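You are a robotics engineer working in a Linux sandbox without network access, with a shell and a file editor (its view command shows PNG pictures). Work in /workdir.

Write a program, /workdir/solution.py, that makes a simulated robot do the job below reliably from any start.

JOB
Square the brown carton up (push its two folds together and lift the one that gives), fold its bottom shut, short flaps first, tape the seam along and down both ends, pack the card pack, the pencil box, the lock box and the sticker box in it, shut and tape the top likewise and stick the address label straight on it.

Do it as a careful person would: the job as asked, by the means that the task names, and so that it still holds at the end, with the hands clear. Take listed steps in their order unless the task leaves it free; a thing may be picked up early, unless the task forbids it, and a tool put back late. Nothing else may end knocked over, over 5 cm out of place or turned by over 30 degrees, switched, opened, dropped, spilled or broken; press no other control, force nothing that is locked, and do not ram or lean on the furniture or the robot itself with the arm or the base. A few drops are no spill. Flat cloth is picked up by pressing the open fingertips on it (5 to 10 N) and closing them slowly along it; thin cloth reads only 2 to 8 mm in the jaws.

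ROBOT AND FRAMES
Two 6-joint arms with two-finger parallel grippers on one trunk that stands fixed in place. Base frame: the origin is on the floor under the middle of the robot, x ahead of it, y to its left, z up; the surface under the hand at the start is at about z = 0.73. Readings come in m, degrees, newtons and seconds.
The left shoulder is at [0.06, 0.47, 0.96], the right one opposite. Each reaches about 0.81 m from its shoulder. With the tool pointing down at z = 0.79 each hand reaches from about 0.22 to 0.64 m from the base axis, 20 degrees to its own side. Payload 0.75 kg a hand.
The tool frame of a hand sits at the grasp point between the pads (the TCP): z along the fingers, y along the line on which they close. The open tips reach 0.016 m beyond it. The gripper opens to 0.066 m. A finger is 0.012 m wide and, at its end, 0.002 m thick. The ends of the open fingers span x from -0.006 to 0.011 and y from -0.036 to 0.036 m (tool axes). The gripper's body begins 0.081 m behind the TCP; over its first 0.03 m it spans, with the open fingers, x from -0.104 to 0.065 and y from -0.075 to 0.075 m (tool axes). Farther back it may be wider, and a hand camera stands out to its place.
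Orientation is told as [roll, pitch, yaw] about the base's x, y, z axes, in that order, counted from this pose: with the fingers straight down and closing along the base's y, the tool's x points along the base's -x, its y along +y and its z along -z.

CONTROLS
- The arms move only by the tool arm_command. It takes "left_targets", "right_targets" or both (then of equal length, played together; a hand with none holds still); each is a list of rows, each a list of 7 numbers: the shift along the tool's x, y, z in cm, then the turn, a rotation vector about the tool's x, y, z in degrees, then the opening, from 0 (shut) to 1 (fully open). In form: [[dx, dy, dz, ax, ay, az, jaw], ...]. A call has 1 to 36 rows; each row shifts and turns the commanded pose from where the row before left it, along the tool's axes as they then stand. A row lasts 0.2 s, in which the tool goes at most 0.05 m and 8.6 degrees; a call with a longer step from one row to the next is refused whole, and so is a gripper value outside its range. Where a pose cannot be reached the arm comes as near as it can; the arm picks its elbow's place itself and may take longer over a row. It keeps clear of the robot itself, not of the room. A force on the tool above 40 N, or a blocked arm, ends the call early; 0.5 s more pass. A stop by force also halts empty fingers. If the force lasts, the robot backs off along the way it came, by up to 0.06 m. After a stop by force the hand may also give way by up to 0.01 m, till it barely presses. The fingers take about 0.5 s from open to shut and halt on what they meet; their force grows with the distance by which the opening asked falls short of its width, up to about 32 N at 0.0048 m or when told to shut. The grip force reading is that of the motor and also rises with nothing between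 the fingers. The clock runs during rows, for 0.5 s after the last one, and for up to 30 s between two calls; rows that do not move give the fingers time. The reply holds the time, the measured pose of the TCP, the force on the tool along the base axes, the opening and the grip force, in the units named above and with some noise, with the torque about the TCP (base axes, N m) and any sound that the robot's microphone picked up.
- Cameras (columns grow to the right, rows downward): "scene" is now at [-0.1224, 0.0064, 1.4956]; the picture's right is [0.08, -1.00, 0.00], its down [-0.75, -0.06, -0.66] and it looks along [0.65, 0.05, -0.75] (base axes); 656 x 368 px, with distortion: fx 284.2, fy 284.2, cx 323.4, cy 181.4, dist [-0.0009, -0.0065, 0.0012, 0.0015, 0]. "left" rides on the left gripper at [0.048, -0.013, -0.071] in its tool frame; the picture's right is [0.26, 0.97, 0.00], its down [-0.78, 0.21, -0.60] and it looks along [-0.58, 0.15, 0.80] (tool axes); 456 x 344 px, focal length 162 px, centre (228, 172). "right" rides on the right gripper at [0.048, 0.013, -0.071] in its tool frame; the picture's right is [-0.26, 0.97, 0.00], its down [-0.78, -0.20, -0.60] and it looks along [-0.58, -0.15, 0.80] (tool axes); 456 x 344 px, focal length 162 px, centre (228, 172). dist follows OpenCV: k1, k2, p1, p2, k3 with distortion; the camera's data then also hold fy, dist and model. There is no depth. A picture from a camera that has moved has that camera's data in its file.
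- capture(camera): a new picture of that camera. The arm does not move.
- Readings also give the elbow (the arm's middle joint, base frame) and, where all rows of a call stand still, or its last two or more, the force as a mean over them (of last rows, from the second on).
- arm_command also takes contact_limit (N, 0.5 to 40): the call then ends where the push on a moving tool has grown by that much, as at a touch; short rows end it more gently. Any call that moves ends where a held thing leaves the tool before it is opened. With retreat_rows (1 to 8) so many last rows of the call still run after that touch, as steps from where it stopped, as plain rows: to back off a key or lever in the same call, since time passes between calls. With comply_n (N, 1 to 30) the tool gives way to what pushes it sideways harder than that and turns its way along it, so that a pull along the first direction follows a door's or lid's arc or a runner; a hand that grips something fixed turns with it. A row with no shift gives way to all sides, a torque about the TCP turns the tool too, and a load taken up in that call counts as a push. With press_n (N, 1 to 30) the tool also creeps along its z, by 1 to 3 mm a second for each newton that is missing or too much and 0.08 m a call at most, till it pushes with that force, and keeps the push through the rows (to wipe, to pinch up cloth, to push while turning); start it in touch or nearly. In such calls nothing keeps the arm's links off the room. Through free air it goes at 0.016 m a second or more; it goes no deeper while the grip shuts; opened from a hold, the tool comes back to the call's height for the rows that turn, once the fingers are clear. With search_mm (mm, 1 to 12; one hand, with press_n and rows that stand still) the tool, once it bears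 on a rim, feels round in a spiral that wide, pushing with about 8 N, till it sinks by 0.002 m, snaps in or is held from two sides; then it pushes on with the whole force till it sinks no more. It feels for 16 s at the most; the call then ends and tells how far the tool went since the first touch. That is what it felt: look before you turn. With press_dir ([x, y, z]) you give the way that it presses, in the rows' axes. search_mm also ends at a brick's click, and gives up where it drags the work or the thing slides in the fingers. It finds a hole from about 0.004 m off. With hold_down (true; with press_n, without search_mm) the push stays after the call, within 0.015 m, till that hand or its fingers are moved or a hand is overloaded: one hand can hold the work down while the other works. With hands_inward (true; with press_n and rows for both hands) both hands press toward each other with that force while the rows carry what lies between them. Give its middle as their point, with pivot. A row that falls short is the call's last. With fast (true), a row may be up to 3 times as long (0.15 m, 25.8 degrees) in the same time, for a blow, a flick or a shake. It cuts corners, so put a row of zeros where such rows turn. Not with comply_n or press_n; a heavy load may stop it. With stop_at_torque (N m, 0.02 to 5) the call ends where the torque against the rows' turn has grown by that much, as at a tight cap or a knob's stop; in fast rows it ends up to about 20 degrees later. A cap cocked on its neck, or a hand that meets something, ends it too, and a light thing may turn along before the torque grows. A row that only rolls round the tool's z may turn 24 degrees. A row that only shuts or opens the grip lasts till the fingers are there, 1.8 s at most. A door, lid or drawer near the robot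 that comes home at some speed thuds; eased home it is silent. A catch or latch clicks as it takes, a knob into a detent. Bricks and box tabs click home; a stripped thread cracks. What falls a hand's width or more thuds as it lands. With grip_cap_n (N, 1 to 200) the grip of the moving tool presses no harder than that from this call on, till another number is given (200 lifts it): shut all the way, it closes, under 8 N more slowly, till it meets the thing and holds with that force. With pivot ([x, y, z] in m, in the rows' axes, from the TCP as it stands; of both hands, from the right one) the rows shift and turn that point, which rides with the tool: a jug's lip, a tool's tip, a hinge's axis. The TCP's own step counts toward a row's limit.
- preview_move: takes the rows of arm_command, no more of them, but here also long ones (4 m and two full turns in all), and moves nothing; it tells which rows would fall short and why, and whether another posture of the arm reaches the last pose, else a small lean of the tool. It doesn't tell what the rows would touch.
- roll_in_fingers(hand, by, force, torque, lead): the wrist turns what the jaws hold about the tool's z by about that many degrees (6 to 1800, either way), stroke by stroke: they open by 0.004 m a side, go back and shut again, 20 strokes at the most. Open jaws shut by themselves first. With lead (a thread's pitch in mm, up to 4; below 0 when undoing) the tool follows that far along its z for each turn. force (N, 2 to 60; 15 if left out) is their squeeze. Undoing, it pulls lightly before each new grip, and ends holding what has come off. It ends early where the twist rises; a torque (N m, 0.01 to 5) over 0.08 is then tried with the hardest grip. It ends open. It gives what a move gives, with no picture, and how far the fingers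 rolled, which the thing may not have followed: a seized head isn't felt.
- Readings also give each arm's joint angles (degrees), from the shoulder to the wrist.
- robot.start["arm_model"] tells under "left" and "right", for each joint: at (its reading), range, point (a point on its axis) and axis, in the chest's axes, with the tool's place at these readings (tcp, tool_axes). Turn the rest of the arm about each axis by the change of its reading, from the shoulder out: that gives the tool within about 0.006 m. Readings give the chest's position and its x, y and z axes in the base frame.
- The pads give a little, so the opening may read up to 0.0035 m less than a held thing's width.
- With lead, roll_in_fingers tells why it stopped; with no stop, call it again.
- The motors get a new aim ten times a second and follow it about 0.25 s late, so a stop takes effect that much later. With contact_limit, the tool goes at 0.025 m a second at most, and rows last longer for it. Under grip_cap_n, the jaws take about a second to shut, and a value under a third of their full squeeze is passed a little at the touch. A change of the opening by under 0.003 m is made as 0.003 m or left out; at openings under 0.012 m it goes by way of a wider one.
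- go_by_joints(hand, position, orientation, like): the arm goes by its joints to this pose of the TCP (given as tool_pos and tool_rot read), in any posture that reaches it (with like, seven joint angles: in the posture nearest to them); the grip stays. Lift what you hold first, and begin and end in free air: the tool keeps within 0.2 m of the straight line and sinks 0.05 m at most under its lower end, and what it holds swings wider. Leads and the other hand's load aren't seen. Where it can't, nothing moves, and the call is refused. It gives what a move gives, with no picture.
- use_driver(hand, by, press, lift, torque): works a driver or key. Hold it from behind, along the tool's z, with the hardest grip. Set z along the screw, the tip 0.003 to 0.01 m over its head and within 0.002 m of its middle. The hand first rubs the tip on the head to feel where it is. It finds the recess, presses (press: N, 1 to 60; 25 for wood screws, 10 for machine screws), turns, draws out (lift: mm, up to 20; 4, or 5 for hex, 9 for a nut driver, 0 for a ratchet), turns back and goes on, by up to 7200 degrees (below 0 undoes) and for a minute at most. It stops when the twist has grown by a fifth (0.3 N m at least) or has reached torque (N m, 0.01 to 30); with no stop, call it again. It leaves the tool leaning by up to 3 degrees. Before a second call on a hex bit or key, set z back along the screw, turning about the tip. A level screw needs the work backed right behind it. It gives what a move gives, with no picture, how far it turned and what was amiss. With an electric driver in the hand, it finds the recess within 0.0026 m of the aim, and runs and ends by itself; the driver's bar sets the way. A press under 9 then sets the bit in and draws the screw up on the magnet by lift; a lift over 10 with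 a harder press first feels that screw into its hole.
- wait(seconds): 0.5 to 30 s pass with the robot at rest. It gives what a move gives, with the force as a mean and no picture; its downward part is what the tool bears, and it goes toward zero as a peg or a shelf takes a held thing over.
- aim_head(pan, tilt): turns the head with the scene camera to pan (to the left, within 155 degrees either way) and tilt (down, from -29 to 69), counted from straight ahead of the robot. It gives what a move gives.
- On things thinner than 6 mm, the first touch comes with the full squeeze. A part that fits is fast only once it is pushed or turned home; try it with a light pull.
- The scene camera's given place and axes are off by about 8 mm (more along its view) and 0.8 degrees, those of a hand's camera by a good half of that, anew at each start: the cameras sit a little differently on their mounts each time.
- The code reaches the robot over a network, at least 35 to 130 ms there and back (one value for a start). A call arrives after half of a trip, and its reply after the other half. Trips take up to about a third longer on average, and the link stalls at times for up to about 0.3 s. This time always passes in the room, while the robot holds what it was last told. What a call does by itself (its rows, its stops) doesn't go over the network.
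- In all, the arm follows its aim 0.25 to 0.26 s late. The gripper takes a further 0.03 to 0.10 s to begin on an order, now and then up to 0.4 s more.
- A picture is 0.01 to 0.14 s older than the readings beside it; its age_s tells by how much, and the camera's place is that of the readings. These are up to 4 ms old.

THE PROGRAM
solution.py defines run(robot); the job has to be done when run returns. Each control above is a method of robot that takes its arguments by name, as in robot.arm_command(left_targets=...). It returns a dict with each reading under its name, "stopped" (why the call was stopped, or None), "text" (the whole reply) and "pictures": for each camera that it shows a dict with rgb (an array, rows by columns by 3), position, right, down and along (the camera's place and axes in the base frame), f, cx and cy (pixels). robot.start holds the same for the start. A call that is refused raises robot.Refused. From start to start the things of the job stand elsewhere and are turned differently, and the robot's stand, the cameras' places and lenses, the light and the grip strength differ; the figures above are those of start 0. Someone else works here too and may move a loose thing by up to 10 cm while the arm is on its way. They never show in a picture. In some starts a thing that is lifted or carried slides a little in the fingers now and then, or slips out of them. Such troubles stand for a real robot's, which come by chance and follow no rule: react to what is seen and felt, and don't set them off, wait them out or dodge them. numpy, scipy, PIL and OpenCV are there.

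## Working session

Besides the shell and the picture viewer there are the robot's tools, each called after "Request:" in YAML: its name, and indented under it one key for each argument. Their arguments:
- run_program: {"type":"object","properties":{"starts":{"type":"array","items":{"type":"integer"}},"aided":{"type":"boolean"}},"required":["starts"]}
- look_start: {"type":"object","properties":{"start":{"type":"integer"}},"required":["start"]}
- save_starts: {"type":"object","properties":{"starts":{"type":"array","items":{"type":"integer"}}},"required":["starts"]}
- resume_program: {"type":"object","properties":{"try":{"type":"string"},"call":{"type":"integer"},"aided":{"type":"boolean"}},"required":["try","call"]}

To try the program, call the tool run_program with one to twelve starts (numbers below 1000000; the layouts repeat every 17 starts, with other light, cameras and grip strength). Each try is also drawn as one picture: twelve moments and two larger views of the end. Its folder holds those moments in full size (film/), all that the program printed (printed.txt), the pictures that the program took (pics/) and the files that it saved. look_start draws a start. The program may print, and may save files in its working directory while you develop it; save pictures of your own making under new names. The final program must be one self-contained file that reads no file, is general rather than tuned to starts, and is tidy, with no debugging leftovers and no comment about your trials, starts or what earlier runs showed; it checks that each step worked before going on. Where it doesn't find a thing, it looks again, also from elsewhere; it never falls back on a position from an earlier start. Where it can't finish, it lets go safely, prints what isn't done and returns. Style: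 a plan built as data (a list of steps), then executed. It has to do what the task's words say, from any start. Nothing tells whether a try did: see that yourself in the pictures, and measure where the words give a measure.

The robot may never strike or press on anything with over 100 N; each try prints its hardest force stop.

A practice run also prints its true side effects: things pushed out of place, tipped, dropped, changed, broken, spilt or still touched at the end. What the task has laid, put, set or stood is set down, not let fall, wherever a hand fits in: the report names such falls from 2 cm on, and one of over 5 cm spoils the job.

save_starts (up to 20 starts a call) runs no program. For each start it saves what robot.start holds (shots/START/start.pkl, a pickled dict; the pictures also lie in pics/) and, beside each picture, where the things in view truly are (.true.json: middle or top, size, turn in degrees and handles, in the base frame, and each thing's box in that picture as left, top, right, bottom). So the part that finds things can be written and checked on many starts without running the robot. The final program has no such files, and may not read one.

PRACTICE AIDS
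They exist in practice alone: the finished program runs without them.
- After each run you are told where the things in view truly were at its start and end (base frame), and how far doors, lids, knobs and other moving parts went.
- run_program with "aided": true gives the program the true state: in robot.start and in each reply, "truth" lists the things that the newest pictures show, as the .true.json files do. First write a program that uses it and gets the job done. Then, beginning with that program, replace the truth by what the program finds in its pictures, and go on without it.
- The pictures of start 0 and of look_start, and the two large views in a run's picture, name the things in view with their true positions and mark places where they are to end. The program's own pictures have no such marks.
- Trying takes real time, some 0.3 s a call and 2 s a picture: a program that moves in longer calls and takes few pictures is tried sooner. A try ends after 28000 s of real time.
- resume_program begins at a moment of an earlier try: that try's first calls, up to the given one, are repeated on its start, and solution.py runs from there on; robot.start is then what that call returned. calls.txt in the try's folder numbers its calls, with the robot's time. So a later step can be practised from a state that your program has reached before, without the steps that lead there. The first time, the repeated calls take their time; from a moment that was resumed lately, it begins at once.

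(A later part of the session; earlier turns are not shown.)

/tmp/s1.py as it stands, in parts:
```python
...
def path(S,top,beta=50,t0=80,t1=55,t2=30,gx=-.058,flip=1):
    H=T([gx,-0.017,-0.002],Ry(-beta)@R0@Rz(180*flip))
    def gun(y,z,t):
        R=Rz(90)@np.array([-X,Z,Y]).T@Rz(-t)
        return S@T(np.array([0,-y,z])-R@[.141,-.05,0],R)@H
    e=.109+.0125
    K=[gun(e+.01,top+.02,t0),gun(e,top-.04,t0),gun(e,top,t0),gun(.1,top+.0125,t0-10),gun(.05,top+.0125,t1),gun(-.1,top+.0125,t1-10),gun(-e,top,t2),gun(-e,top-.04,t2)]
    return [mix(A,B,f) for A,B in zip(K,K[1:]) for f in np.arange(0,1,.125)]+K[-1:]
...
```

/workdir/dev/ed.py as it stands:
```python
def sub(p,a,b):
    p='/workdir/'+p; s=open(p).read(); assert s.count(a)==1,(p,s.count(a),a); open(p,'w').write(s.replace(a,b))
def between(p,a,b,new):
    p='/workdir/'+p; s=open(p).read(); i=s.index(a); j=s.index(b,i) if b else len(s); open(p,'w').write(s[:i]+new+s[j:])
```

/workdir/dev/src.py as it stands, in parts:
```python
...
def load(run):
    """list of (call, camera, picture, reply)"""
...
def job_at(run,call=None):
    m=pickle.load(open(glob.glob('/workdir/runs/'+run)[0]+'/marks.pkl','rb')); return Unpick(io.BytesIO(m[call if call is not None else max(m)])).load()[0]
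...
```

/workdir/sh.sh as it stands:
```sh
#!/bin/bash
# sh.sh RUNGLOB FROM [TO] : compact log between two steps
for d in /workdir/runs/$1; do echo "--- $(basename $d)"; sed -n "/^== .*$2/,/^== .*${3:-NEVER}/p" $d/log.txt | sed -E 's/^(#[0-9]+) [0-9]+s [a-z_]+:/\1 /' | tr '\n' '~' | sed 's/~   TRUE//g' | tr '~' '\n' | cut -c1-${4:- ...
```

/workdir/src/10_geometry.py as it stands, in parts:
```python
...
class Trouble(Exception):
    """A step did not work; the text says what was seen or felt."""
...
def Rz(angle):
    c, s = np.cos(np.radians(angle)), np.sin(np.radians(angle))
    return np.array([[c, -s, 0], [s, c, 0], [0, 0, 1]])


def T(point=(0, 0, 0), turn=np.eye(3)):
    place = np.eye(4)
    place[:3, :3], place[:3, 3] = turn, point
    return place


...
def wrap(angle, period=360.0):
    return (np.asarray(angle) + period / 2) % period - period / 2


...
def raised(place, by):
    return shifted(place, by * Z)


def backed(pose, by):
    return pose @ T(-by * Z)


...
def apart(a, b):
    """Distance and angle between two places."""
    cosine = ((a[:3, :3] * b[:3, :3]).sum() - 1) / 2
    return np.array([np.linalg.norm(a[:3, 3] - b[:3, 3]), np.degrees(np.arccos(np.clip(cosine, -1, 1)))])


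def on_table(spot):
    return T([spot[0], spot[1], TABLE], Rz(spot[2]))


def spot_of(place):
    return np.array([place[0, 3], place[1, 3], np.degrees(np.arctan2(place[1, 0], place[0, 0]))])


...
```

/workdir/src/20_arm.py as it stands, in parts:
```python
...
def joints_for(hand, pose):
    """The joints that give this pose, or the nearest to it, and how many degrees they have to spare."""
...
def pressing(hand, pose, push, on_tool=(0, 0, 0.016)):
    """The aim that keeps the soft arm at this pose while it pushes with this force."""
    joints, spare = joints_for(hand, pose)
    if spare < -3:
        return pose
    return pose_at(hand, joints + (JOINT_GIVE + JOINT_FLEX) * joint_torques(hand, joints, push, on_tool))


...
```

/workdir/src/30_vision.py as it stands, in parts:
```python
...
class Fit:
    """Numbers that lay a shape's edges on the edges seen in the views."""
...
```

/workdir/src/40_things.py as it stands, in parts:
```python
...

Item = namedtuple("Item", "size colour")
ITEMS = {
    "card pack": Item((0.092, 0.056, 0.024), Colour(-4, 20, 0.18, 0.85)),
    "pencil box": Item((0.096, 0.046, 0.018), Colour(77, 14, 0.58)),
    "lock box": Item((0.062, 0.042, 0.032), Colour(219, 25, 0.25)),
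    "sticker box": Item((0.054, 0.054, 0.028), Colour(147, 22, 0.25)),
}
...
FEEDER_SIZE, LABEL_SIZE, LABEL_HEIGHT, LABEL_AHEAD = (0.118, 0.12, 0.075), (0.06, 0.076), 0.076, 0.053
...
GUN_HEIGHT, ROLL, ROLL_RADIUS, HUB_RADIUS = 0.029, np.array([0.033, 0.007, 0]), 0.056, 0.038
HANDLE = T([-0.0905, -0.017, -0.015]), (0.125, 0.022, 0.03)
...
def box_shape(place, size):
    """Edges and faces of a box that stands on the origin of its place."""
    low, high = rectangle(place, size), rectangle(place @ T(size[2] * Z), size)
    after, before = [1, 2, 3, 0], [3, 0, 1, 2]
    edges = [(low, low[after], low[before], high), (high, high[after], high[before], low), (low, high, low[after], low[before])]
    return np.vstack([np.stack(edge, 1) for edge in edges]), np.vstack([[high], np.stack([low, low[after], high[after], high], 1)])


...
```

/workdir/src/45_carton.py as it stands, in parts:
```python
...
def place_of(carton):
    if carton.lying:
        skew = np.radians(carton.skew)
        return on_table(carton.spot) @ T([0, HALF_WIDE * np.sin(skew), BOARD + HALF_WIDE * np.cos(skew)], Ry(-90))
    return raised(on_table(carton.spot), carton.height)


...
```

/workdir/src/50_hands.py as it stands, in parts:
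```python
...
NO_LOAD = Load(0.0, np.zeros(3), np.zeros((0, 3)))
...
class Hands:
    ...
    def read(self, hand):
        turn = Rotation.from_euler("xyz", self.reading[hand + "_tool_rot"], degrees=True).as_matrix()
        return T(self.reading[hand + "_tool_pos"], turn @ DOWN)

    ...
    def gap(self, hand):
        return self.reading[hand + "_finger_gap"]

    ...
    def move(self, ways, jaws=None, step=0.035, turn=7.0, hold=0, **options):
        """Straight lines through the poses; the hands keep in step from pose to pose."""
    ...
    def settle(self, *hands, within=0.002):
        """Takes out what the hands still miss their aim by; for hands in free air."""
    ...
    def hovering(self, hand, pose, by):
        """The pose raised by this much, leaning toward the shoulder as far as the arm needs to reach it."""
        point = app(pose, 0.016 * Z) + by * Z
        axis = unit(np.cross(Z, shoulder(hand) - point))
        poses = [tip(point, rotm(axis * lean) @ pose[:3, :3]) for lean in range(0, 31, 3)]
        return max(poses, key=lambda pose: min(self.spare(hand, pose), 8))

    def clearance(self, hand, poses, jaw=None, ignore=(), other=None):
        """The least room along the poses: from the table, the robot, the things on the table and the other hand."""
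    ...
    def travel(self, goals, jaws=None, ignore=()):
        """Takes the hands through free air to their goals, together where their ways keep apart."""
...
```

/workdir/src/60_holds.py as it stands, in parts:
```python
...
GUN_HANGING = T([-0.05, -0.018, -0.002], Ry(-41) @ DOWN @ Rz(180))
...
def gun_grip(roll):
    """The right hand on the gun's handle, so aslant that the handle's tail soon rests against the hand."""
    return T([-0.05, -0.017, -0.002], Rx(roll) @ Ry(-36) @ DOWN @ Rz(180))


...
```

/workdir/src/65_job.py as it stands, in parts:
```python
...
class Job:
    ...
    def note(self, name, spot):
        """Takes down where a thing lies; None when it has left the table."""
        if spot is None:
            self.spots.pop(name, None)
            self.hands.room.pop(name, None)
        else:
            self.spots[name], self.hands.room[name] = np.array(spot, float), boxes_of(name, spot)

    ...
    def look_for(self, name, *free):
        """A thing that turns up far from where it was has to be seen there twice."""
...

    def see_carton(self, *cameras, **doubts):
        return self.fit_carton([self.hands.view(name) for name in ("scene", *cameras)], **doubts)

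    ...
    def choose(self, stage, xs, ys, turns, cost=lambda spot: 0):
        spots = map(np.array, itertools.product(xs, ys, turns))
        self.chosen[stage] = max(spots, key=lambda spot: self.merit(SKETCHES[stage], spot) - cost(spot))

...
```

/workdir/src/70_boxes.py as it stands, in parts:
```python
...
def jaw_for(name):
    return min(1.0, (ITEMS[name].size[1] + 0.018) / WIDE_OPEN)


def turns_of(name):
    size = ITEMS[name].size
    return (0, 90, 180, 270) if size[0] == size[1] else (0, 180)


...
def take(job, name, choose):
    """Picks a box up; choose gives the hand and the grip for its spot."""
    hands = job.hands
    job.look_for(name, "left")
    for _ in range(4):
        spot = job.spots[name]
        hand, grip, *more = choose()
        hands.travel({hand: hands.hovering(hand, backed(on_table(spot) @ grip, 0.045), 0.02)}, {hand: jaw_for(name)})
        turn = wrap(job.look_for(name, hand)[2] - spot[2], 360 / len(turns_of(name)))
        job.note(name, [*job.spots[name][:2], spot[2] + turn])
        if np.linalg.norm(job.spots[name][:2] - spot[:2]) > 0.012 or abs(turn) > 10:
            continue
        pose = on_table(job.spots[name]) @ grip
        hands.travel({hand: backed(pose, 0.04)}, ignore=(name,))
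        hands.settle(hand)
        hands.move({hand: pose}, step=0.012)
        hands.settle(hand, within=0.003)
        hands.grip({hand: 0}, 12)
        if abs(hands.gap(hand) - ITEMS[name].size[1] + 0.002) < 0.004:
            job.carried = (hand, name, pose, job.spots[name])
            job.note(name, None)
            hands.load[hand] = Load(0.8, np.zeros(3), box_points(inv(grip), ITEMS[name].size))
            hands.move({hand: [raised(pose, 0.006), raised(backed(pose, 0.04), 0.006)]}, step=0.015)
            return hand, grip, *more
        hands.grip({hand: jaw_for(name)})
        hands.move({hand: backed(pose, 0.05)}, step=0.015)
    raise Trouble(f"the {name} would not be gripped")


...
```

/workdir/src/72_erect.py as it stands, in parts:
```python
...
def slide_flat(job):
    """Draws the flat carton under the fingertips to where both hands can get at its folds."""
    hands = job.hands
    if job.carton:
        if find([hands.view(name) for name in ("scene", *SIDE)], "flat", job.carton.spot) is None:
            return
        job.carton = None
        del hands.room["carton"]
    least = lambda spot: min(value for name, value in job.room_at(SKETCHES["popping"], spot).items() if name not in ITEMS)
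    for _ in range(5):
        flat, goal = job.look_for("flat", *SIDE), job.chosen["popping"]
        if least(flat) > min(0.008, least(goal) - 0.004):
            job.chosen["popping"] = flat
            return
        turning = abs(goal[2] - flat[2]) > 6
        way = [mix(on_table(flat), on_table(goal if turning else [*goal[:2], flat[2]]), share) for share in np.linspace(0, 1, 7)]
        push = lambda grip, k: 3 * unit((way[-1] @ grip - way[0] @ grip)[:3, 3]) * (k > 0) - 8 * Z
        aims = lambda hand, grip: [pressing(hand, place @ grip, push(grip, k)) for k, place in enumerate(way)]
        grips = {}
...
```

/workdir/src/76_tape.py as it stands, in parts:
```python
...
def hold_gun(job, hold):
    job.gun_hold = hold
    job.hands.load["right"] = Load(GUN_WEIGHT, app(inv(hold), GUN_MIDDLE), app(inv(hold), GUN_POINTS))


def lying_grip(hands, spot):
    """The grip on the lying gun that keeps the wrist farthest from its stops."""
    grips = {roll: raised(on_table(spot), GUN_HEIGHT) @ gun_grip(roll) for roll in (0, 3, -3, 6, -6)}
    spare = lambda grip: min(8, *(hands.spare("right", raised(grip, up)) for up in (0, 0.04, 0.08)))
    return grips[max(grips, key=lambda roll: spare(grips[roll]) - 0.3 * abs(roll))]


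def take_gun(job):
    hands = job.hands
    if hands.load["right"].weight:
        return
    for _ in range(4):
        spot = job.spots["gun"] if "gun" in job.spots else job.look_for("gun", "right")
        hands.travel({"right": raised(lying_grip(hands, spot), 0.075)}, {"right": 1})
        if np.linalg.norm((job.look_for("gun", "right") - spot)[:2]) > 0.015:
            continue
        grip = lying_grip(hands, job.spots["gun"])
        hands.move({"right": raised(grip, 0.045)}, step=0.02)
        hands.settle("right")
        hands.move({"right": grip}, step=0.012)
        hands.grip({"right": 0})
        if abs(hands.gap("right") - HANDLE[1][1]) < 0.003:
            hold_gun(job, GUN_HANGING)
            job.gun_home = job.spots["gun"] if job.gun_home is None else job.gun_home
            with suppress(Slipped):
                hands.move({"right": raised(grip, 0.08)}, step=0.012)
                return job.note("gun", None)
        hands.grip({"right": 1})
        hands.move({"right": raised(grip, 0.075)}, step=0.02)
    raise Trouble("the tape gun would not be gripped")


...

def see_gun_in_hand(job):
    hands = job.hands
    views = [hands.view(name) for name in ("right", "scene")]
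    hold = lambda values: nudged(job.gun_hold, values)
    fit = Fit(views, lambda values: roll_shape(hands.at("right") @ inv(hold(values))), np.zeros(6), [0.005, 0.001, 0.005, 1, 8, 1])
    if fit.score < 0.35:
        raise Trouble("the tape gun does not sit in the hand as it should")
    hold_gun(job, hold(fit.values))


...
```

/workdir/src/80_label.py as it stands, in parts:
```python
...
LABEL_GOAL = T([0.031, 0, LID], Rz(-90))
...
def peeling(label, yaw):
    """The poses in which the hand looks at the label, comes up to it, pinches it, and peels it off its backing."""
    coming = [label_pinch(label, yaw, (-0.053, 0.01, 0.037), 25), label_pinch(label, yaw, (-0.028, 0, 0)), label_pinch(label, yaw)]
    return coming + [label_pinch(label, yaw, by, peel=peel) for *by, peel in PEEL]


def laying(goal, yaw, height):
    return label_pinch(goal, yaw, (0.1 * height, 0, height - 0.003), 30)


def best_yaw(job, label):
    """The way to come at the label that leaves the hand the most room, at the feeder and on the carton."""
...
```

```bash
cd /workdir && cat src/45_carton.py src/62_sketches.py; head -14 src/10_geometry.py; grep -n "STACKS" src/*.py | head
```

```text
# ---------------------------------------------------------------- the opened carton

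# Its place is the middle of its four walls: y along the seam toward the near end, x toward the left long wall.
HALF_WIDE, HALF_LONG, FLAP = 0.075, 0.105, 0.076
SHORT_HINGE, LONG_HINGE, LID, BOARD = 0.042, 0.046, 0.049, 0.004
ON_FLAPS, ON_BOTTOM = LONG_HINGE + FLAP, LID
Carton = namedtuple("Carton", "spot skew flaps height lying", defaults=(False,))
OPEN, SHUT = (0.0,) * 4, (90.0,) * 4  # the upper flaps: left, near, right, far; inward counts up


def place_of(carton):
    if carton.lying:
        skew = np.radians(carton.skew)
        return on_table(carton.spot) @ T([0, HALF_WIDE * np.sin(skew), BOARD + HALF_WIDE * np.cos(skew)], Ry(-90))
    return raised(on_table(carton.spot), carton.height)


def panels_of(carton, like=None):
    """Walls and flaps as parallelograms, each beginning with its hinge; without the short flaps if the long ones cover them in the like state."""
    covered_up = min((like or carton).flaps[::2]) >= 75
    across, along = HALF_WIDE * Rz(carton.skew)[:, 0] + BOARD / 2 * X, (HALF_LONG + BOARD / 2) * Y
    corners = np.array([across - along, across + along, along - across, -across - along])
    panels = []
    for k, angle in enumerate(np.radians(carton.flaps)):
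        start, end, hinge = corners[k], corners[(k + 1) % 4], (LONG_HINGE, SHORT_HINGE)[k % 2] * Z
        run = unit(end - start)
        panels.append([start - hinge, end - hinge, end + hinge, start + hinge])
        swings = [(hinge, np.cos(angle) * Z + np.sin(angle) * np.cross(Z, run))] if not (k % 2 and covered_up) else []
        for level, way in swings + ([(-hinge, -Z)] if carton.height == ON_FLAPS else []):
            a, b = start + level + BOARD * run * (k % 2), end + level - BOARD * run * (k % 2)
            panels.append([a, b, b + FLAP * way, a + FLAP * way])
    return app(place_of(carton), panels)


def carton_shape(carton, like=None):
    panels = panels_of(carton, like)
    return outline(panels), panels


def carton_fit(views, carton, shift=0.01, skew=1.0, flaps=3.0):
    """How well the carton fits the views near this state, and the state that fits best; the numbers tell how sure this one is."""
    state = lambda values: carton._replace(spot=values[:3], skew=values[3], flaps=tuple(values[4:]))
    fit = Fit(views, lambda values: carton_shape(state(values), carton), [*carton.spot, carton.skew, *carton.flaps],
              [shift, shift, shift * 400, skew, *np.broadcast_to(flaps, 4)])
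    smooth = views[0].share(views[0].smooth, panels_of(state(fit.values)))
    return fit.score * (fit.seen >= 20) * min(1, smooth / 0.22), state(fit.values)


def carton_box(carton):
    place = on_table(carton.spot)
    points = app(inv(place), panels_of(carton).reshape(-1, 3))
    low, high = points.min(0), points.max(0)
    return place @ T((low + high) / 2 * [1, 1, 0]), (*(high - low + BOARD)[:2], high[2] + BOARD)


# ---------------------------------------------------------------- the room that the steps take up

Sketch = namedtuple("Sketch", "poses points feet")
FLAP_HANDS = ("left", "left", "right", "right")
FOLD_LEANS = {"left": 13, "right": 31}
OPENING = np.array([[35, 0, 20, 20, 12], [80, 0, 45, 10, 8], [105, 12, 55, 0, 8], [135, 25, 70, 0, 8], [110, 8, 60, 0, 6], [85, 0, 50, 0, 2]])
LYING_SKEW = -20.0
TOGGLE_OUT = ((0.032, -0.005, 0.005, 25, 5), (0.012, -0.015, 0.04, 15, 10), (-0.005, -0.03, 0.075, 12, 15), (-0.01, -0.04, 0.12, 12, 15))
STANDING, SPREAD = T([0.012, 0.009, 0], Rz(-45)), -27.0
FLIP_HEIGHT, FLIP_PITCH = 0.022, 26.0
STACKS = {"card pack": (0.0505, None), "pencil box": (-0.0505, None), "lock box": (-0.041, "pencil box"), "sticker box": (0.041, "card pack")}
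GUN_POINTS = np.vstack([box_points(raised(place, -TABLE - GUN_HEIGHT), size) for place, size in boxes_of("gun", [0, 0, 0])])


def sketch(poses, points, feet):
    """What a step takes up round the origin of its spot: (hand, pose, jaw), further points, and points that need the table under them."""
    return Sketch([pose[:2] for pose in poses], np.vstack([hand_points(*pose[1:]) for pose in poses] + points), feet)


def carton_points(turn, height, flaps=OPEN, skew=0.0, lying=False):
    return box_points(*carton_box(Carton([0, 0, turn], skew, flaps, height, lying))) - TABLE * Z


def diagonal(spot, height, flipped=False):
    """The line through two upright edges of the carton round which it is turned over."""
    return raised(on_table(spot), height) @ T(turn=Rz(90 + (DIAGONAL if flipped else -DIAGONAL)))


def popping_sketch():
    poses = [(hand, fold_touch(T(), hand, y, z, FOLD_LEANS[hand]), 0.7) for hand, y in zip(SIDE, (0.123, -0.275)) for z in (0.002, 0.05)]
    poses.append(("left", shifted(fold_touch(T(), "left", 0.08, 0.012, FOLD_LEANS["left"]), -0.02 * X), 0.7))
    return sketch(poses, [box_points(FLAT_MIDDLE, FLAT_SIZE)], rectangle(FLAT_MIDDLE, (0.07, 0.36)))


def opening_sketch():
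    poses = [(hand, pose, 0.7) for angle, roll, *leans, force in OPENING[1:] for hand, (pose, _) in opening(T(), angle, roll, leans, force).items()]
    pinch = raised(place_of(Carton([0, 0, 0], LYING_SKEW, OPEN, ON_FLAPS, True)), -TABLE) @ roof_pinch(LYING_SKEW)
    poses += [("right", shifted(pinch, by), 1) for by in ([0, 0, 0], [-0.028, 0, -0.025])]
    return sketch(poses, [carton_points(0, ON_FLAPS, skew=LYING_SKEW, lying=True)], rectangle(T(), (0.13, 0.21)))


def working_sketch():
    poses, points = [], [carton_points(turn, ON_FLAPS) for turn in (-45, -30, -15, 0)]
    for height, rest in ((ON_FLAPS, 0), (ON_BOTTOM, SPREAD)):
        place = T(height * Z)
        poses += [(hand, flap_pinch(place, flap, angle)[0], 0.5) for flap, hand in enumerate(FLAP_HANDS) for angle in ((rest, 92), (0, 112))[flap % 2]]
        poses += [("left", flap_pinch(place, 0, angle, firm=1)[0], 0.5) for angle in (rest, 45)]
        poses += [("right", toggle(place, 0.045, 0, -0.02), 1), ("left", holding(place, -0.018, 0.04), 0), ("left", holding(place, 0.045, 0.06), 0)]
        guns = [gun_at(place, *at) for at in ((-0.135, 0.07, 82), (-0.12, 0.005, 82), (0, 0.06, 55), (0.121, 0.045, 30), (0.121, 0.01, 30))]
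        poses += [("right", gun @ GUN_HANGING, 0.33) for gun in guns]
        points += [app(gun, GUN_POINTS) for gun in guns] + [carton_points(0, height, (rest, 0, rest, 0))]
    line = raised(diagonal([0, 0, 0], ON_FLAPS - FLIP_HEIGHT), -TABLE)
    poses += [(hand, corner_grip(line, hand, 0, FLIP_PITCH, off), 1) for hand in SIDE for off in (0, 0.04)]
    stood = raised(STANDING, ON_FLAPS)
    poses += [("right", stood @ roof_pinch(LYING_SKEW, 0), 1), ("left", flap_pinch(stood, 1, 0, LYING_SKEW)[0], 1)]
    return sketch(poses, points, rectangle(T(), (0.07, 0.14)))


def packing_sketch():
    place, line = T(ON_BOTTOM * Z), raised(diagonal([0, 0, 0], ON_BOTTOM + FLIP_HEIGHT, True), -TABLE)
    poses = [(hand, corner_grip(line, hand, 180, -FLIP_PITCH, off), 1) for hand in SIDE for off in (0, 0.04)]
    poses += [("left", stack_place(place, y, 0.06) @ item_grip(0, 10, 0.014), 1) for y in (0.05, -0.05)]
    poses += [(hand, spreading(place, hand, angle), 0) for hand in SIDE for angle in (0, -70)]
    poses += [(FLAP_HANDS[flap], flap_pinch(place, flap, 0)[0], 1) for flap in (1, 3)]
    return sketch(poses, [carton_points(turn, ON_BOTTOM) for turn in (0, 30)], rectangle(T(), (0.07, 0.12)))


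SKETCHES = {"popping": popping_sketch(), "opening": opening_sketch(), "working": working_sketch(), "packing": packing_sketch()}


"""Erects a flat carton, tapes its bottom, packs four boxes in it, tapes its top and labels it.

Lengths are in metres and angles in degrees. A place or pose is a 4 x 4 matrix in the base frame.
"""
import itertools
from collections import namedtuple
from contextlib import suppress
from functools import cached_property, partial

import cv2
import numpy as np
from scipy.ndimage import gaussian_filter1d, maximum_filter1d
from scipy.spatial.distance import cdist
from scipy.spatial.transform import Rotation
src/62_sketches.py:11:STACKS = {"card pack": (0.0505, None), "pencil box": (-0.0505, None), "lock box": (-0.041, "pencil box"), "sticker box": (0.041, "card pack")}
src/70_boxes.py:22:    y, under = STACKS[name]
src/70_boxes.py:33:        along = min(abs(STACKS[name][0]) - 0.0195 - 0.0016 * pitch, 0.02, ITEMS[name].size[0] / 2 - 0.013)
```

```bash
cd /workdir && cat src/80_label.py; ./sh.sh '115_start57' 'take the label' NEVER 200 | head -30
```

```text
# ---------------------------------------------------------------- the label

LABEL_GOAL = T([0.031, 0, LID], Rz(-90))
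PEEL = ((0.003, 0, 0.012, 12), (0.009, -0.002, 0.02, 25), (0.017, -0.006, 0.028, 36), (0.025, -0.012, 0.04, 40), (0.03, -0.02, 0.065, 40))


def label_pinch(label, yaw, by=(0, 0, 0), pitch=12, peel=0):
    """The left hand's fingers above and under the label's left front corner, or this far from there."""
    return label @ tip(np.add([-0.017, 0.026, 0.003], by), Ry(peel) @ Rz(yaw) @ Ry(pitch) @ pointing(X, -Z))


def peeling(label, yaw):
    """The poses in which the hand looks at the label, comes up to it, pinches it, and peels it off its backing."""
    coming = [label_pinch(label, yaw, (-0.053, 0.01, 0.037), 25), label_pinch(label, yaw, (-0.028, 0, 0)), label_pinch(label, yaw)]
    return coming + [label_pinch(label, yaw, by, peel=peel) for *by, peel in PEEL]


def laying(goal, yaw, height):
    return label_pinch(goal, yaw, (0.1 * height, 0, height - 0.003), 30)


def best_yaw(job, label):
    """The way to come at the label that leaves the hand the most room, at the feeder and on the carton."""
    hands, goal = job.hands, place_of(job.carton) @ LABEL_GOAL

    def room(yaw):
        way = [laying(goal, yaw, height) for height in (0.07, 0.035, 0)]
        return min(0.035, hands.clearance("left", peeling(label, yaw), 0.3, ["feeder"]), hands.clearance("left", way, 0, ["carton"]))

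    return max(range(-20, -91, -5), key=lambda yaw: room(yaw) - 0.00005 * abs(yaw + 50))


def see_label(views, near, spread):
    """How the label lies in this place's frame, or None if it isn't near; the spread is for its shift and its turn."""
    place = lambda values: nudged(T(), values)
    white = [view.painted(WHITE) for view in views]
    whiteness = lambda fit: max(view.share(image, [rectangle(near @ place(fit.values), LABEL_SIZE)]) for view, image in zip(views, white))
    fits = [Fit(views, lambda values: label_shape(near @ place(values)), [x, y, 0, 0, 0, 0], spread)
            for x in (0, -0.012, 0.012) for y in (0, -0.01, 0.01)]
    best = max(fits, key=lambda fit: fit.score + whiteness(fit))
    print("   label fit", round(best.score, 2), best.seen, round(whiteness(best), 2), best.values)
    return place(best.values) if best.score > 0.4 and whiteness(best) > 0.35 else None


def take_label(job):
    hands = job.hands
    if job.label_yaw is not None:
        return
    hands.rest()
    feeder = on_table(job.look_for("feeder"))
    label = feeder @ T([-LABEL_AHEAD, 0, LABEL_HEIGHT])
    yaw = best_yaw(job, label)
    hands.travel({"left": peeling(label, yaw)[0]}, {"left": 0.3})
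    view = hands.view("left")
    view.uncover(box_points(feeder, FEEDER_SIZE, 1))
    seen = see_label([view], label, (0.008, 0.008, 0.003, 0.3, 0.3, 5))
    if seen is None:
        raise Trouble("the label is not on its feeder")
    _, before, pinch, *peel = peeling(label @ seen, yaw)
    hands.move({"left": before}, step=0.012)
    hands.settle("left", within=0.0015)
    hands.move({"left": pinch}, step=0.008)
    hands.grip({"left": 0})
    hands.move({"left": peel}, step=0.004, turn=4)
    job.label_yaw = yaw


def stick_label(job):
    """The left hand lays the label on the lid, and lets go once the right hand holds it down."""
    hands, yaw = job.hands, job.label_yaw
    if yaw is None:
        return
    goal = lambda: place_of(job.carton) @ LABEL_GOAL
    dab = lambda x, y, z: goal() @ tip([x, y, z], Rz(110) @ Ry(-25) @ DOWN)
    hands.travel({"left": laying(goal(), yaw, 0.07), "right": shifted(dab(0, 0, 0.11), -0.09 * goal()[:3, 1])}, {"right": 1})
    views = [hands.view(name) for name in ("scene", "right")]
    seen = see_label(views, hands.at("left") @ inv(label_pinch(T(), yaw)), (0.004, 0.004, 0.005, 10, 10, 6))
    if seen is None:
        job.label_yaw = None
        raise Trouble("the label is not in the hand")
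    if not job.fit_carton(views, flaps=0.5):
        raise Trouble("the carton is not where it was")
    aim = goal() @ inv(raised(on_table(spot_of(seen)), -TABLE))
    hands.move({"left": laying(aim, yaw, 0.035)}, step=0.012)
    hands.settle("left")
    hands.move({"left": laying(aim, yaw, 0.005)}, step=0.005)
    hands.move({"right": [dab(0.006, -0.006, 0.04), dab(0.006, -0.006, 0.005), pressing("right", dab(0.006, -0.006, 0), -8 * Z)]}, {"right": 0}, step=0.012)
    hands.grip({"left": 0.15})
    job.label_yaw = None
    hands.move({"left": [backed(laying(aim, yaw, 0.005), 0.015), backed(laying(aim, yaw, 0.007), 0.05)]}, step=0.005)
    hands.rest("left")


def rub_label(job):
    """Presses the label on all over, and sees that it lies straight."""
    hands = job.hands
    hands.move({"right": raised(hands.at("right"), 0.05)}, step=0.015)
    hands.rest()
    for rubbed in (False, True):
        views = [hands.view(name) for name in ("scene", *SIDE)]
        job.fit_carton(views, flaps=0.5)
        goal = place_of(job.carton) @ LABEL_GOAL
        seen = see_label(views, goal, (0.01, 0.01, 0.002, 1, 1, 10))
        if seen is None:
            raise Trouble("the label is not on the carton")
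        if not rubbed:
            dab = lambda x, y, z: goal @ tip(app(seen, [x, y, 0]) * [1, 1, 0] + z * Z, Rz(110) @ Ry(-25) @ DOWN)
            hands.travel({"right": dab(0, 0, 0.04)}, {"right": 0})
            for x, y in ((-0.018, -0.026), (-0.018, 0.024), (0.018, 0.024), (0.018, -0.026), (0, 0)):
                hands.move({"right": [raised(hands.at("right"), 0.016), dab(x, y, 0.012), dab(x, y, 0), pressing("right", dab(x, y, 0), -8 * Z)]}, step=0.01)
            hands.move({"right": dab(0, 0, 0.05)}, step=0.015)
            hands.rest()
    if abs(spot_of(seen)[2]) > 10:
        raise Trouble("the label lies askew")

--- 115_start57
== 504 [25] take the label
#505 travel l 346,365,994 e -1,4,1 F 0,-0,-1 g 8.6 | r 347,-360,993 e 0,0,-1 F 5,2,1 g 0.0 | 
#507 travel l 516,136,852 e -0,0,-1 F -4,3,2 g 19.7 | 
   label fit 0.76 11 0.72 [-0.016 -0.     0.001 -0.003 -0.054  3.552]
   SHORT left hand ou row 4 (row 4: joint 4 at its end (1 is at the shoulder); short by 0.011 m and 4.0 degrees)
Trouble in the step 'take the label': the left arm fell short of its aim at trouble BTF=90 FTF=90 LTF=90 LW=87 RTF=90 at 364,-97,777 yaw 55
#511 move l 525,131,824 e 1,1,1 F -3,3,4 g 26.6 | 
#512 move l 518,138,878 e 0,-0,-6 F 4,-3,-5 g 26.6 | 
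#513 travel l 344,358,991 e -3,-2,-3 F 5,-1,2 g 26.6 |  recovered BTF=90 FTF=90 LTF=90 LW=87 RTF=90 at 364,-97,777 yaw 55
   OWN at 363,-95,55 skew 1 flaps 90,90,90,90 0.049 False
== 518 [25] take the label
#519 travel l 343,362,992 e -4,2,-2 F -1,0,-2 g 26.6 | r 346,-362,992 e -1,-1,-2 F 2,1,-0 g 0.0 | 
#521 travel l 515,135,854 e -0,-1,1 F -4,4,2 g 19.7 | 
   label fit 0.74 11 0.7 [-0.015 -0.001  0.     0.011 -0.054  4.086]
   SHORT left hand ou row 4 (row 4: joint 4 at its end (1 is at the shoulder); short by 0.011 m and 4.0 degrees)
Trouble in the step 'take the label': the left arm fell short of its aim at trouble BTF=90 FTF=90 LTF=90 LW=87 RTF=90 at 364,-97,777 yaw 55
#525 move l 525,128,825 e 0,-0,0 F -3,2,3 g 26.6 | 
#526 move l 518,135,878 e 1,0,-7 F 5,-2,-5 g 26.6 | 
#527 travel l 348,358,991 e 1,-3,-3 F 4,-1,1 g 26.6 |  recovered BTF=90 FBF=90 FTF=90 LTF=90 LW=87 RTF=90 at 364,-97,777 yaw 55
   OWN at 361,-94,56 skew 2 flaps 90,90,90,90 0.049 False
== 532 [25] take the label
#533 travel l 345,362,992 e -2,1,-1 F 1,-1,-0 g 26.6 | r 346,-362,992 e -1,-1,-2 F 1,-0,-0 g 0.0 | 
#535 travel l 516,137,853 e -0,1,1 F -4,4,2 g 19.7 | 
   label fit 0.78 11 0.73 [-0.014 -0.001  0.     0.021 -0.052  3.616]
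   SHORT left hand ou row 4 (row 4: joint 4 at its end (1 is at the shoulder); short by 0.011 m and 4.0 degrees)
Trouble in the step 'take the label': the left arm fell short of its aim
#538 move l 526,130,824 e -0,-1,0 F -3,1,3 g 26.6 | 
#539 move l 520,136,877 e 1,-0,-7 F 5,-3,-3 g 26.6 | 
#540 travel l 346,357,993 e -1,-4,-1 F 4,-2,1 g 26.6 | 
```

```bash
cd /workdir && cat > dev/t26.py <<'EOF'
import sys,re,time; sys.path.insert(0,'/workdir/dev')
from src import *
run='115_start57'; job=job_at(run,518); h=job.hands; feeder=on_table(job.spots['feeder']); label=feeder@T([-LABEL_AHEAD,0,LABEL_HEIGHT]); print(job.spots['feeder'],best_yaw(job,label),h.offsets['left'])
L2=label@T([-.015,0,0],Rz(3.6))
goal=place_of(job.carton)@LABEL_GOAL
for yaw in range(-20,-91,-10):
    print(yaw,[joints_for('left',p)[0][[3,4]].round().tolist() for p in peeling(L2,yaw)[:5]],round(h.clearance('left',peeling(L2,yaw),.3,['feeder']),3),round(h.clearance('left',peeling(label,yaw),.3,['feeder']),3),round(h.clearance("left", [laying(goal, yaw, z) for z in (0.07, 0.035, 0)], 0, ["carton"]),3))
EOF
python3 dev/t26.py
```

```text
[ 0.652  0.152 28.   ] -70 [ 0.375  0.382  0.082 -2.904  1.031  2.735]
-20 [[-84.0, 58.0], [-100.0, 66.0], [-102.0, 64.0], [-92.0, 53.0], [-75.0, 43.0]] -0.27 -0.263 0.021
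-30 [[-96.0, 49.0], [-113.0, 60.0], [-116.0, 58.0], [-108.0, 46.0], [-93.0, 33.0]] -0.267 -0.254 0.036
-40 [[-111.0, 42.0], [-129.0, 56.0], [-133.0, 54.0], [-129.0, 41.0], [-121.0, 26.0]] -0.253 -0.213 0.072
-50 [[-130.0, 35.0], [-147.0, 54.0], [-151.0, 52.0], [-152.0, 39.0], [-157.0, 25.0]] -0.255 -0.247 0.075
-60 [[-154.0, 31.0], [-165.0, 53.0], [-170.0, 51.0], [-175.0, 41.0], [173.0, 30.0]] -0.263 -0.268 0.078
-70 [[179.0, 30.0], [176.0, 53.0], [171.0, 51.0], [164.0, 44.0], [152.0, 38.0]] -0.022 0.036 0.079
-80 [[153.0, 32.0], [157.0, 53.0], [152.0, 52.0], [145.0, 49.0], [136.0, 47.0]] 0.038 0.038 0.08
-90 [[129.0, 36.0], [139.0, 55.0], [134.0, 54.0], [129.0, 54.0], [123.0, 56.0]] 0.038 0.038 0.074
```

```bash
cd /workdir && cat > /tmp/e.py <<'EOF'
exec(open('/workdir/dev/ed.py').read())
sub('src/80_label.py','''        way = [laying(goal, yaw, height) for height in (0.07, 0.035, 0)]
        return min(0.035, hands.clearance("left", peeling(label, yaw), 0.3, ["feeder"]), hands.clearance("left", way, 0, ["carton"]))
''','''        way = [laying(goal, yaw, height) for height in (0.07, 0.035, 0)]
        at_feeder = [hands.clearance("left", peeling(label, yaw + doubt), 0.3, ["feeder"]) for doubt in (-7, 0, 7)]
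        return min(0.035, *at_feeder, hands.clearance("left", way, 0, ["carton"]))
''')
sub('src/40_things.py','''Item = namedtuple("Item", "size colour")
ITEMS''','''@dataclass
class Item:
    size: tuple  # length, width and height as it lies now
    colour: Colour

    def ways_to_lie(self):
        long, middle, short = sorted(self.size, reverse=True)
        return {(long, middle, short), (long, short, middle), (middle, short, long)}


ITEMS''')
sub('src/10_geometry.py','from functools','from dataclasses import dataclass\nfrom functools')
sub('src/65_job.py','''    def see_carton(self''','''    def sight(self, hand, name):
        """The place in which a hand will meet a thing, as its camera sees it from close by. A box may have tumbled onto another side."""
        view, spot, item = self.hands.view(hand), self.spots[name], ITEMS.get(name)
        fit = lambda shape, turn=0: Fit([view], lambda values: shape(values[:3]), [*spot[:2], spot[2] + turn, 0], (0.008, 0.008, 4, 0.005),
                                        lambda values: [raised(view.place, values[3])])
        merit = lambda fit: fit.score * (fit.seen >= 8)
        best = fit(partial(shape_of, name))
        for size, turn in itertools.product(item.ways_to_lie(), range(0, 180, 15)) if item and merit(best) < 0.7 else ():
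            other = fit(lambda spot: box_shape(on_table(spot), size), turn)
            if merit(other) > max(0.7, merit(best)):
                best, item.size = other, size
        if merit(best) < 0.55:
            return on_table(self.look_for(name, hand))
        self.note(name, best.values[:3])
        return raised(on_table(best.values[:3]), -best.values[3])

    def see_carton(self''')
between('src/70_boxes.py','''        spot = job.spots[name]
        hand, grip, *more = choose()''','''        hands.travel({hand: backed(pose, 0.04)}, ignore''','''        spot, size = job.spots[name], ITEMS[name].size
        hand, grip, *more = choose()
        hands.travel({hand: hands.hovering(hand, backed(on_table(spot) @ grip, 0.045), 0.02)}, {hand: jaw_for(name)})
        pose = job.sight(hand, name)
        turn = wrap(job.spots[name][2] - spot[2], 360 / len(turns_of(name)))
        if np.linalg.norm(job.spots[name][:2] - spot[:2]) > 0.012 or abs(turn) > 10 or ITEMS[name].size != size:
            continue
        pose = pose @ T(turn=Rz(spot[2] + turn - job.spots[name][2])) @ grip
''')
sub('src/70_boxes.py','''    for _ in range(4):
        spot, size''','''    for _ in range(5):
        spot, size''')
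between('src/76_tape.py','def lying_grip','def see_gun_in_hand','''def lying_grip(hands, place):
    """The grip on the lying gun that keeps the wrist farthest from its stops."""
    grips = {roll: raised(place, GUN_HEIGHT) @ gun_grip(roll) for roll in (0, 3, -3, 6, -6)}
    spare = lambda grip: min(8, *(hands.spare("right", raised(grip, up)) for up in (0, 0.04, 0.08)))
    return grips[max(grips, key=lambda roll: spare(grips[roll]) - 0.3 * abs(roll))]


def take_gun(job):
    hands = job.hands
    if hands.load["right"].weight:
        return
    for _ in range(5):
        spot = job.spots["gun"] if "gun" in job.spots else job.look_for("gun", "right")
        hands.travel({"right": raised(lying_grip(hands, on_table(spot)), 0.075)}, {"right": 1})
        place = job.sight("right", "gun")
        grip = lying_grip(hands, place)
        if (apart(hands.aim["right"], raised(grip, 0.075)) > (0.022, 12)).any():
            continue
        hands.move({"right": raised(grip, 0.045)}, step=0.02)
        hands.settle("right")
        hands.move({"right": grip}, step=0.012)
        hands.grip({"right": 0})
        if abs(hands.gap("right") - HANDLE[1][1]) < 0.003:
            hold_gun(job, GUN_HANGING)
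            job.gun_home = place if job.gun_home is None else job.gun_home
            job.note("gun", None)
            with suppress(Slipped):
                return hands.move({"right": raised(grip, 0.08)}, step=0.012)
        hands.grip({"right": 1})
        hands.move({"right": raised(grip, 0.075)}, step=0.02)
    raise Trouble("the tape gun would not be gripped")


def put_gun_back(job):
    hands = job.hands
    take_gun(job)
    grip = lying_grip(hands, job.gun_home)
    hands.travel({"right": raised(grip, 0.1)})
    hands.settle("right", within=0.003)
    hands.move({"right": raised(grip, 0.012)}, step=0.012)
    hands.load["right"] = NO_LOAD
    hands.move({"right": pressing("right", grip, -2 * Z)}, step=0.005)
    hands.grip({"right": 1})
    hands.move({"right": raised(grip, 0.075)}, step=0.02)
    job.note("gun", spot_of(job.gun_home))
    job.sight("right", "gun")


''')
EOF
python3 /tmp/e.py; ./go.sh ""; sed -n 15,143p src/10_geometry.py | grep -A4 "def apart\|def spot_of\|def on_table\|def raised"; grep -n "class Slipped" -A3 src/*.py; cat src/72_erect.py
```

```text
def raised(place, by):
    return shifted(place, by * Z)


def backed(pose, by):
--
def apart(a, b):
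    """Distance and angle between two places."""
    cosine = ((a[:3, :3] * b[:3, :3]).sum() - 1) / 2
    return np.array([np.linalg.norm(a[:3, 3] - b[:3, 3]), np.degrees(np.arccos(np.clip(cosine, -1, 1)))])

--
def on_table(spot):
    return T([spot[0], spot[1], TABLE], Rz(spot[2]))


def spot_of(place):
    return np.array([place[0, 3], place[1, 3], np.degrees(np.arctan2(place[1, 0], place[0, 0]))])


def shares(count):
src/10_geometry.py:26:class Slipped(Trouble):
src/10_geometry.py-27-    """A hand has lost what it carried."""
src/10_geometry.py-28-
src/10_geometry.py-29-
# ---------------------------------------------------------------- opening the carton and standing it up

FOLD_GAP = 0.012
LIFT = ((0.05, 0.97, 0.13, -10), (0.12, 1.01, 0.45, -14), (0.3, 1.045, 0.8, -7), (0.75, 1.02, 1.0, 0), (1, 0.985, 1.03, 0))


def choose_spots(job):
    """Where the flat carton is squeezed, where it opens, where it is shut and taped, and where it is packed."""
    flat = job.spots["flat"]
    job.choose("opening", np.arange(0.39, 0.47, 0.02), np.arange(-0.24, -0.07, 0.02), (-10, 0, 10), lambda spot: 0.01 * spot[1])
    job.choose("working", np.arange(0.37, 0.44, 0.01), np.arange(-0.13, -0.04, 0.015), (45, 50, 55, 60))
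    job.choose("packing", np.arange(0.34, 0.43, 0.01), np.arange(-0.04, 0.05, 0.01), (-31, -24, -17))
    job.choose("popping", flat[0] + np.arange(-7, 5) * 0.015, flat[1] + np.arange(-5, 9) * 0.015, (flat[2], -20, 0),
               lambda spot: 0.03 * np.linalg.norm((spot - flat)[:2]) + 0.008 * (spot[2] != flat[2]))


def slide_flat(job):
    """Draws the flat carton under the fingertips to where both hands can get at its folds."""
    hands = job.hands
    if job.carton:
        if find([hands.view(name) for name in ("scene", *SIDE)], "flat", job.carton.spot) is None:
            return
        job.carton = None
        del hands.room["carton"]
    least = lambda spot: min(value for name, value in job.room_at(SKETCHES["popping"], spot).items() if name not in ITEMS)
    for _ in range(5):
        flat, goal = job.look_for("flat", *SIDE), job.chosen["popping"]
        if least(flat) > min(0.008, least(goal) - 0.004):
            job.chosen["popping"] = flat
            return
        turning = abs(goal[2] - flat[2]) > 6
        way = [mix(on_table(flat), on_table(goal if turning else [*goal[:2], flat[2]]), share) for share in np.linspace(0, 1, 7)]
        push = lambda grip, k: 3 * unit((way[-1] @ grip - way[0] @ grip)[:3, 3]) * (k > 0) - 8 * Z
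        aims = lambda hand, grip: [pressing(hand, place @ grip, push(grip, k)) for k, place in enumerate(way)]
        grips = {}
        for hand in SIDE if turning else ["right"]:
            ys = {"left": (0.06, 0.02), "right": (-0.17, -0.2) if turning else (-0.09, -0.13, -0.17)}[hand]
            options = [tip([x, y, 0.011], Rz(turn) @ DOWN) for y in ys for x in (0, -0.08, 0.08) for turn in END[hand] * np.arange(0, -181, -45)]
            room = lambda grip: hands.clearance(hand, [raised(way[0] @ grip, 0.035), *(raised(aim, 0.03) for aim in aims(hand, grip))], 1, ["flat"])
            grips[hand] = max(options, key=lambda grip: min(0.03, room(grip)))
        hands.travel({hand: raised(way[0] @ grip, 0.035) for hand, grip in grips.items()}, {hand: 1 for hand in grips})
        hands.move({hand: aims(hand, grip) for hand, grip in grips.items()}, step=0.01, turn=3, jolts=1)
        hands.move({hand: raised(way[-1] @ grip, 0.05) for hand, grip in grips.items()}, step=0.02)
        job.note("flat", spot_of(way[-1]))
    raise Trouble("the flat carton would not slide into reach")


def squeezing(flat, angle, roll, leans, force):
    """The aims for a squeeze. The left arm is wound up by 14 N at most; beyond that the right one pushes it back."""
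    (left, left_push), (right, right_push) = opening(flat, angle, roll, leans, force).values()
    aim = pressing("left", left, left_push * min(1, 14 / max(force, 1)), TIP_CORNER)
    give = (aim - pressing("left", left, left_push, TIP_CORNER))[:3, 3] @ flat[:3, 1] * flat[:3, 1]
    return {"left": aim, "right": pressing("right", shifted(right, give), right_push, TIP_CORNER)}


def square_up(job):
    """Pushes the folds together, lifts the right one, and bends the creases on past square so that they stay open."""
    hands, end = job.hands, on_table(job.chosen["opening"])
    spot, gape = (job.carton.spot, job.carton.skew + 90) if job.carton else (job.spots["flat"], 0)
    if gape > 50:
        return
    flat, levels = on_table(spot) @ T(-FOLD_GAP * Y), {hand: 0.0 for hand in SIDE}
    posture = lambda angle, force: np.array([angle, 0, *FOLD_LEANS.values(), force])
    folds = opening(on_table(spot), gape, 0, FOLD_LEANS.values(), 0)
    beside = lambda z: {hand: shifted(pose, flat[:3, :3] @ [0, END[hand] * FOLD_GAP, z]) for hand, (pose, _) in folds.items()}
    span = lambda: np.linalg.norm(np.subtract(*(app(hands.at(hand), TIP_CORNER) for hand in SIDE)))

    def squeeze(start, stage, count, movers=SIDE):
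        stages = [start + (stage - start) * share for share in shares(count)]
        places = [mix(flat, end, np.interp(angle, (35, 70), (0, 1)) if start[0] < 70 else 1) for angle, *_ in stages]
        aims = [squeezing(place, angle, roll, leans, force) for place, (angle, roll, *leans, force) in zip(places, stages)]
        hands.move({hand: [raised(aim[hand], levels[hand]) for aim in aims] for hand in movers}, step=0.008, turn=4, jolts=1)
        return stage

    def feel_table():
        for z in np.arange(0.003, -0.008, -0.002):
            hands.move({"left": beside(-0.005)["left"], "right": beside(z)["right"]}, step=0.004, jolts=1)
            levels.update({hand: hands.tips(hand)[2] - app(pose, 0.016 * Z)[2] - 0.0005 for hand, pose in beside(0).items()})
            if levels["right"] > z + 0.0015:
                break
        if max(levels.values()) > 0.007:
            raise Trouble("a finger has come down on the carton")

    def pop(stage):
        stage = squeeze(stage, posture(5, 12), 3)
        shut = span()
        for push in (posture(16, 17), np.r_[OPENING[0, :4], 18], np.r_[OPENING[0, :4], 22]):
            stage = squeeze(stage, push, 4)
            if span() < 0.325:
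                raise Trouble("the fingers have slipped off the folds")
            if span() < shut - 0.007 and stage[0] > 30:
                return stage
        squeeze(stage, posture(3, 3), 6)
        raise Trouble("the carton would not give")

    hands.travel(beside(0.04), {hand: 0.7 for hand in SIDE})
    if not gape and spot_fit([hands.view("scene")], "flat", spot, (0.003, 0.003, 1)).score < 0.45:
        raise Trouble("the carton is not where it was")
    job.note("flat", None)
    job.note_carton(Carton(spot, gape - 88, OPEN, ON_FLAPS, True))
    job.maybe = [job.carton._replace(skew=skew) for skew in (-75, -60, -45, -25)]
    hands.move(beside(0.008), step=0.012)
    hands.settle(*SIDE)
    if not gape:
        feel_table()
    hands.move({hand: raised(pose, levels[hand]) for hand, pose in beside(0).items()})
    stage = squeeze(posture(gape, 0), posture(gape, 8), 3, ["left"])
    stage = stage if gape else pop(stage)
    for next_stage in OPENING[int(gape > 35):]:
        stage = squeeze(stage, next_stage, 1 + int(abs(next_stage[0] - stage[0]) / 6))
    resting = opening(end, 62, 0, (50, 0), 0)
    hands.move({"left": [shifted(resting["left"][0], end[:3, :3] @ [0, 0.015, 0.004])], "right": resting["right"][0]}, step=0.01)
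    hands.move({"left": raised(hands.aim["left"], 0.05), "right": shifted(resting["right"][0], [0, -0.03, 0.04])}, step=0.02)
    job.note_carton(spot=job.chosen["opening"], skew=LYING_SKEW)
    hands.rest()
    if not job.see_carton(*SIDE, skew=8) or job.carton.skew < -40:
        raise Trouble("the carton has not stayed open")


def stand_up(job):
    """Lifts the open carton by its upper bottom flap, which swings it upright, and stands it on its top flaps."""
    hands, tube = job.hands, job.carton
    if not tube.lying:
        return
    standing = Carton(spot_of(on_table(job.chosen["working"]) @ STANDING), LYING_SKEW, OPEN, ON_FLAPS)
    job.maybe = [tube, standing]
    pinch = place_of(tube) @ roof_pinch(tube.skew)
    before = shifted(raised(pinch, -0.024), on_table(tube.spot)[:3, :3] @ [-0.03, 0, 0])
    hands.travel({"right": raised(before, 0.06)}, {"right": 1})
    job.confirm_carton()
    hands.move({"right": [before, raised(pinch, -0.024)]}, step=0.012)
    hands.play({"right": [raised(pinch, z) for z in (-0.02, -0.016, -0.01, -0.005, 0, 0)]}, {"right": 0}, grip_cap_n=200)
    if not 0.001 < hands.gap("right") < 0.008:
        raise Trouble("the carton's flap is not between the fingers")
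    end = place_of(standing) @ roof_pinch(LYING_SKEW, 0)
    way = [T([*mix(pinch, end, along)[:2, 3], height], Rz(aside) @ mix(pinch, end, turned)[:3, :3]) for along, height, turned, aside in LIFT]
    hands.move({"right": way}, step=0.015, turn=5)
    hands.move({"right": pressing("right", end, -3 * Z)}, step=0.005)
    hands.grip({"right": 0.6})
    hands.move({"right": backed(end, 0.06)}, step=0.02)
    job.note_carton(standing)
    hands.rest("right")
    if not job.see_carton(*SIDE, shift=0.015, skew=10):
        raise Trouble("the carton does not stand upright")
    job.maybe = []
```

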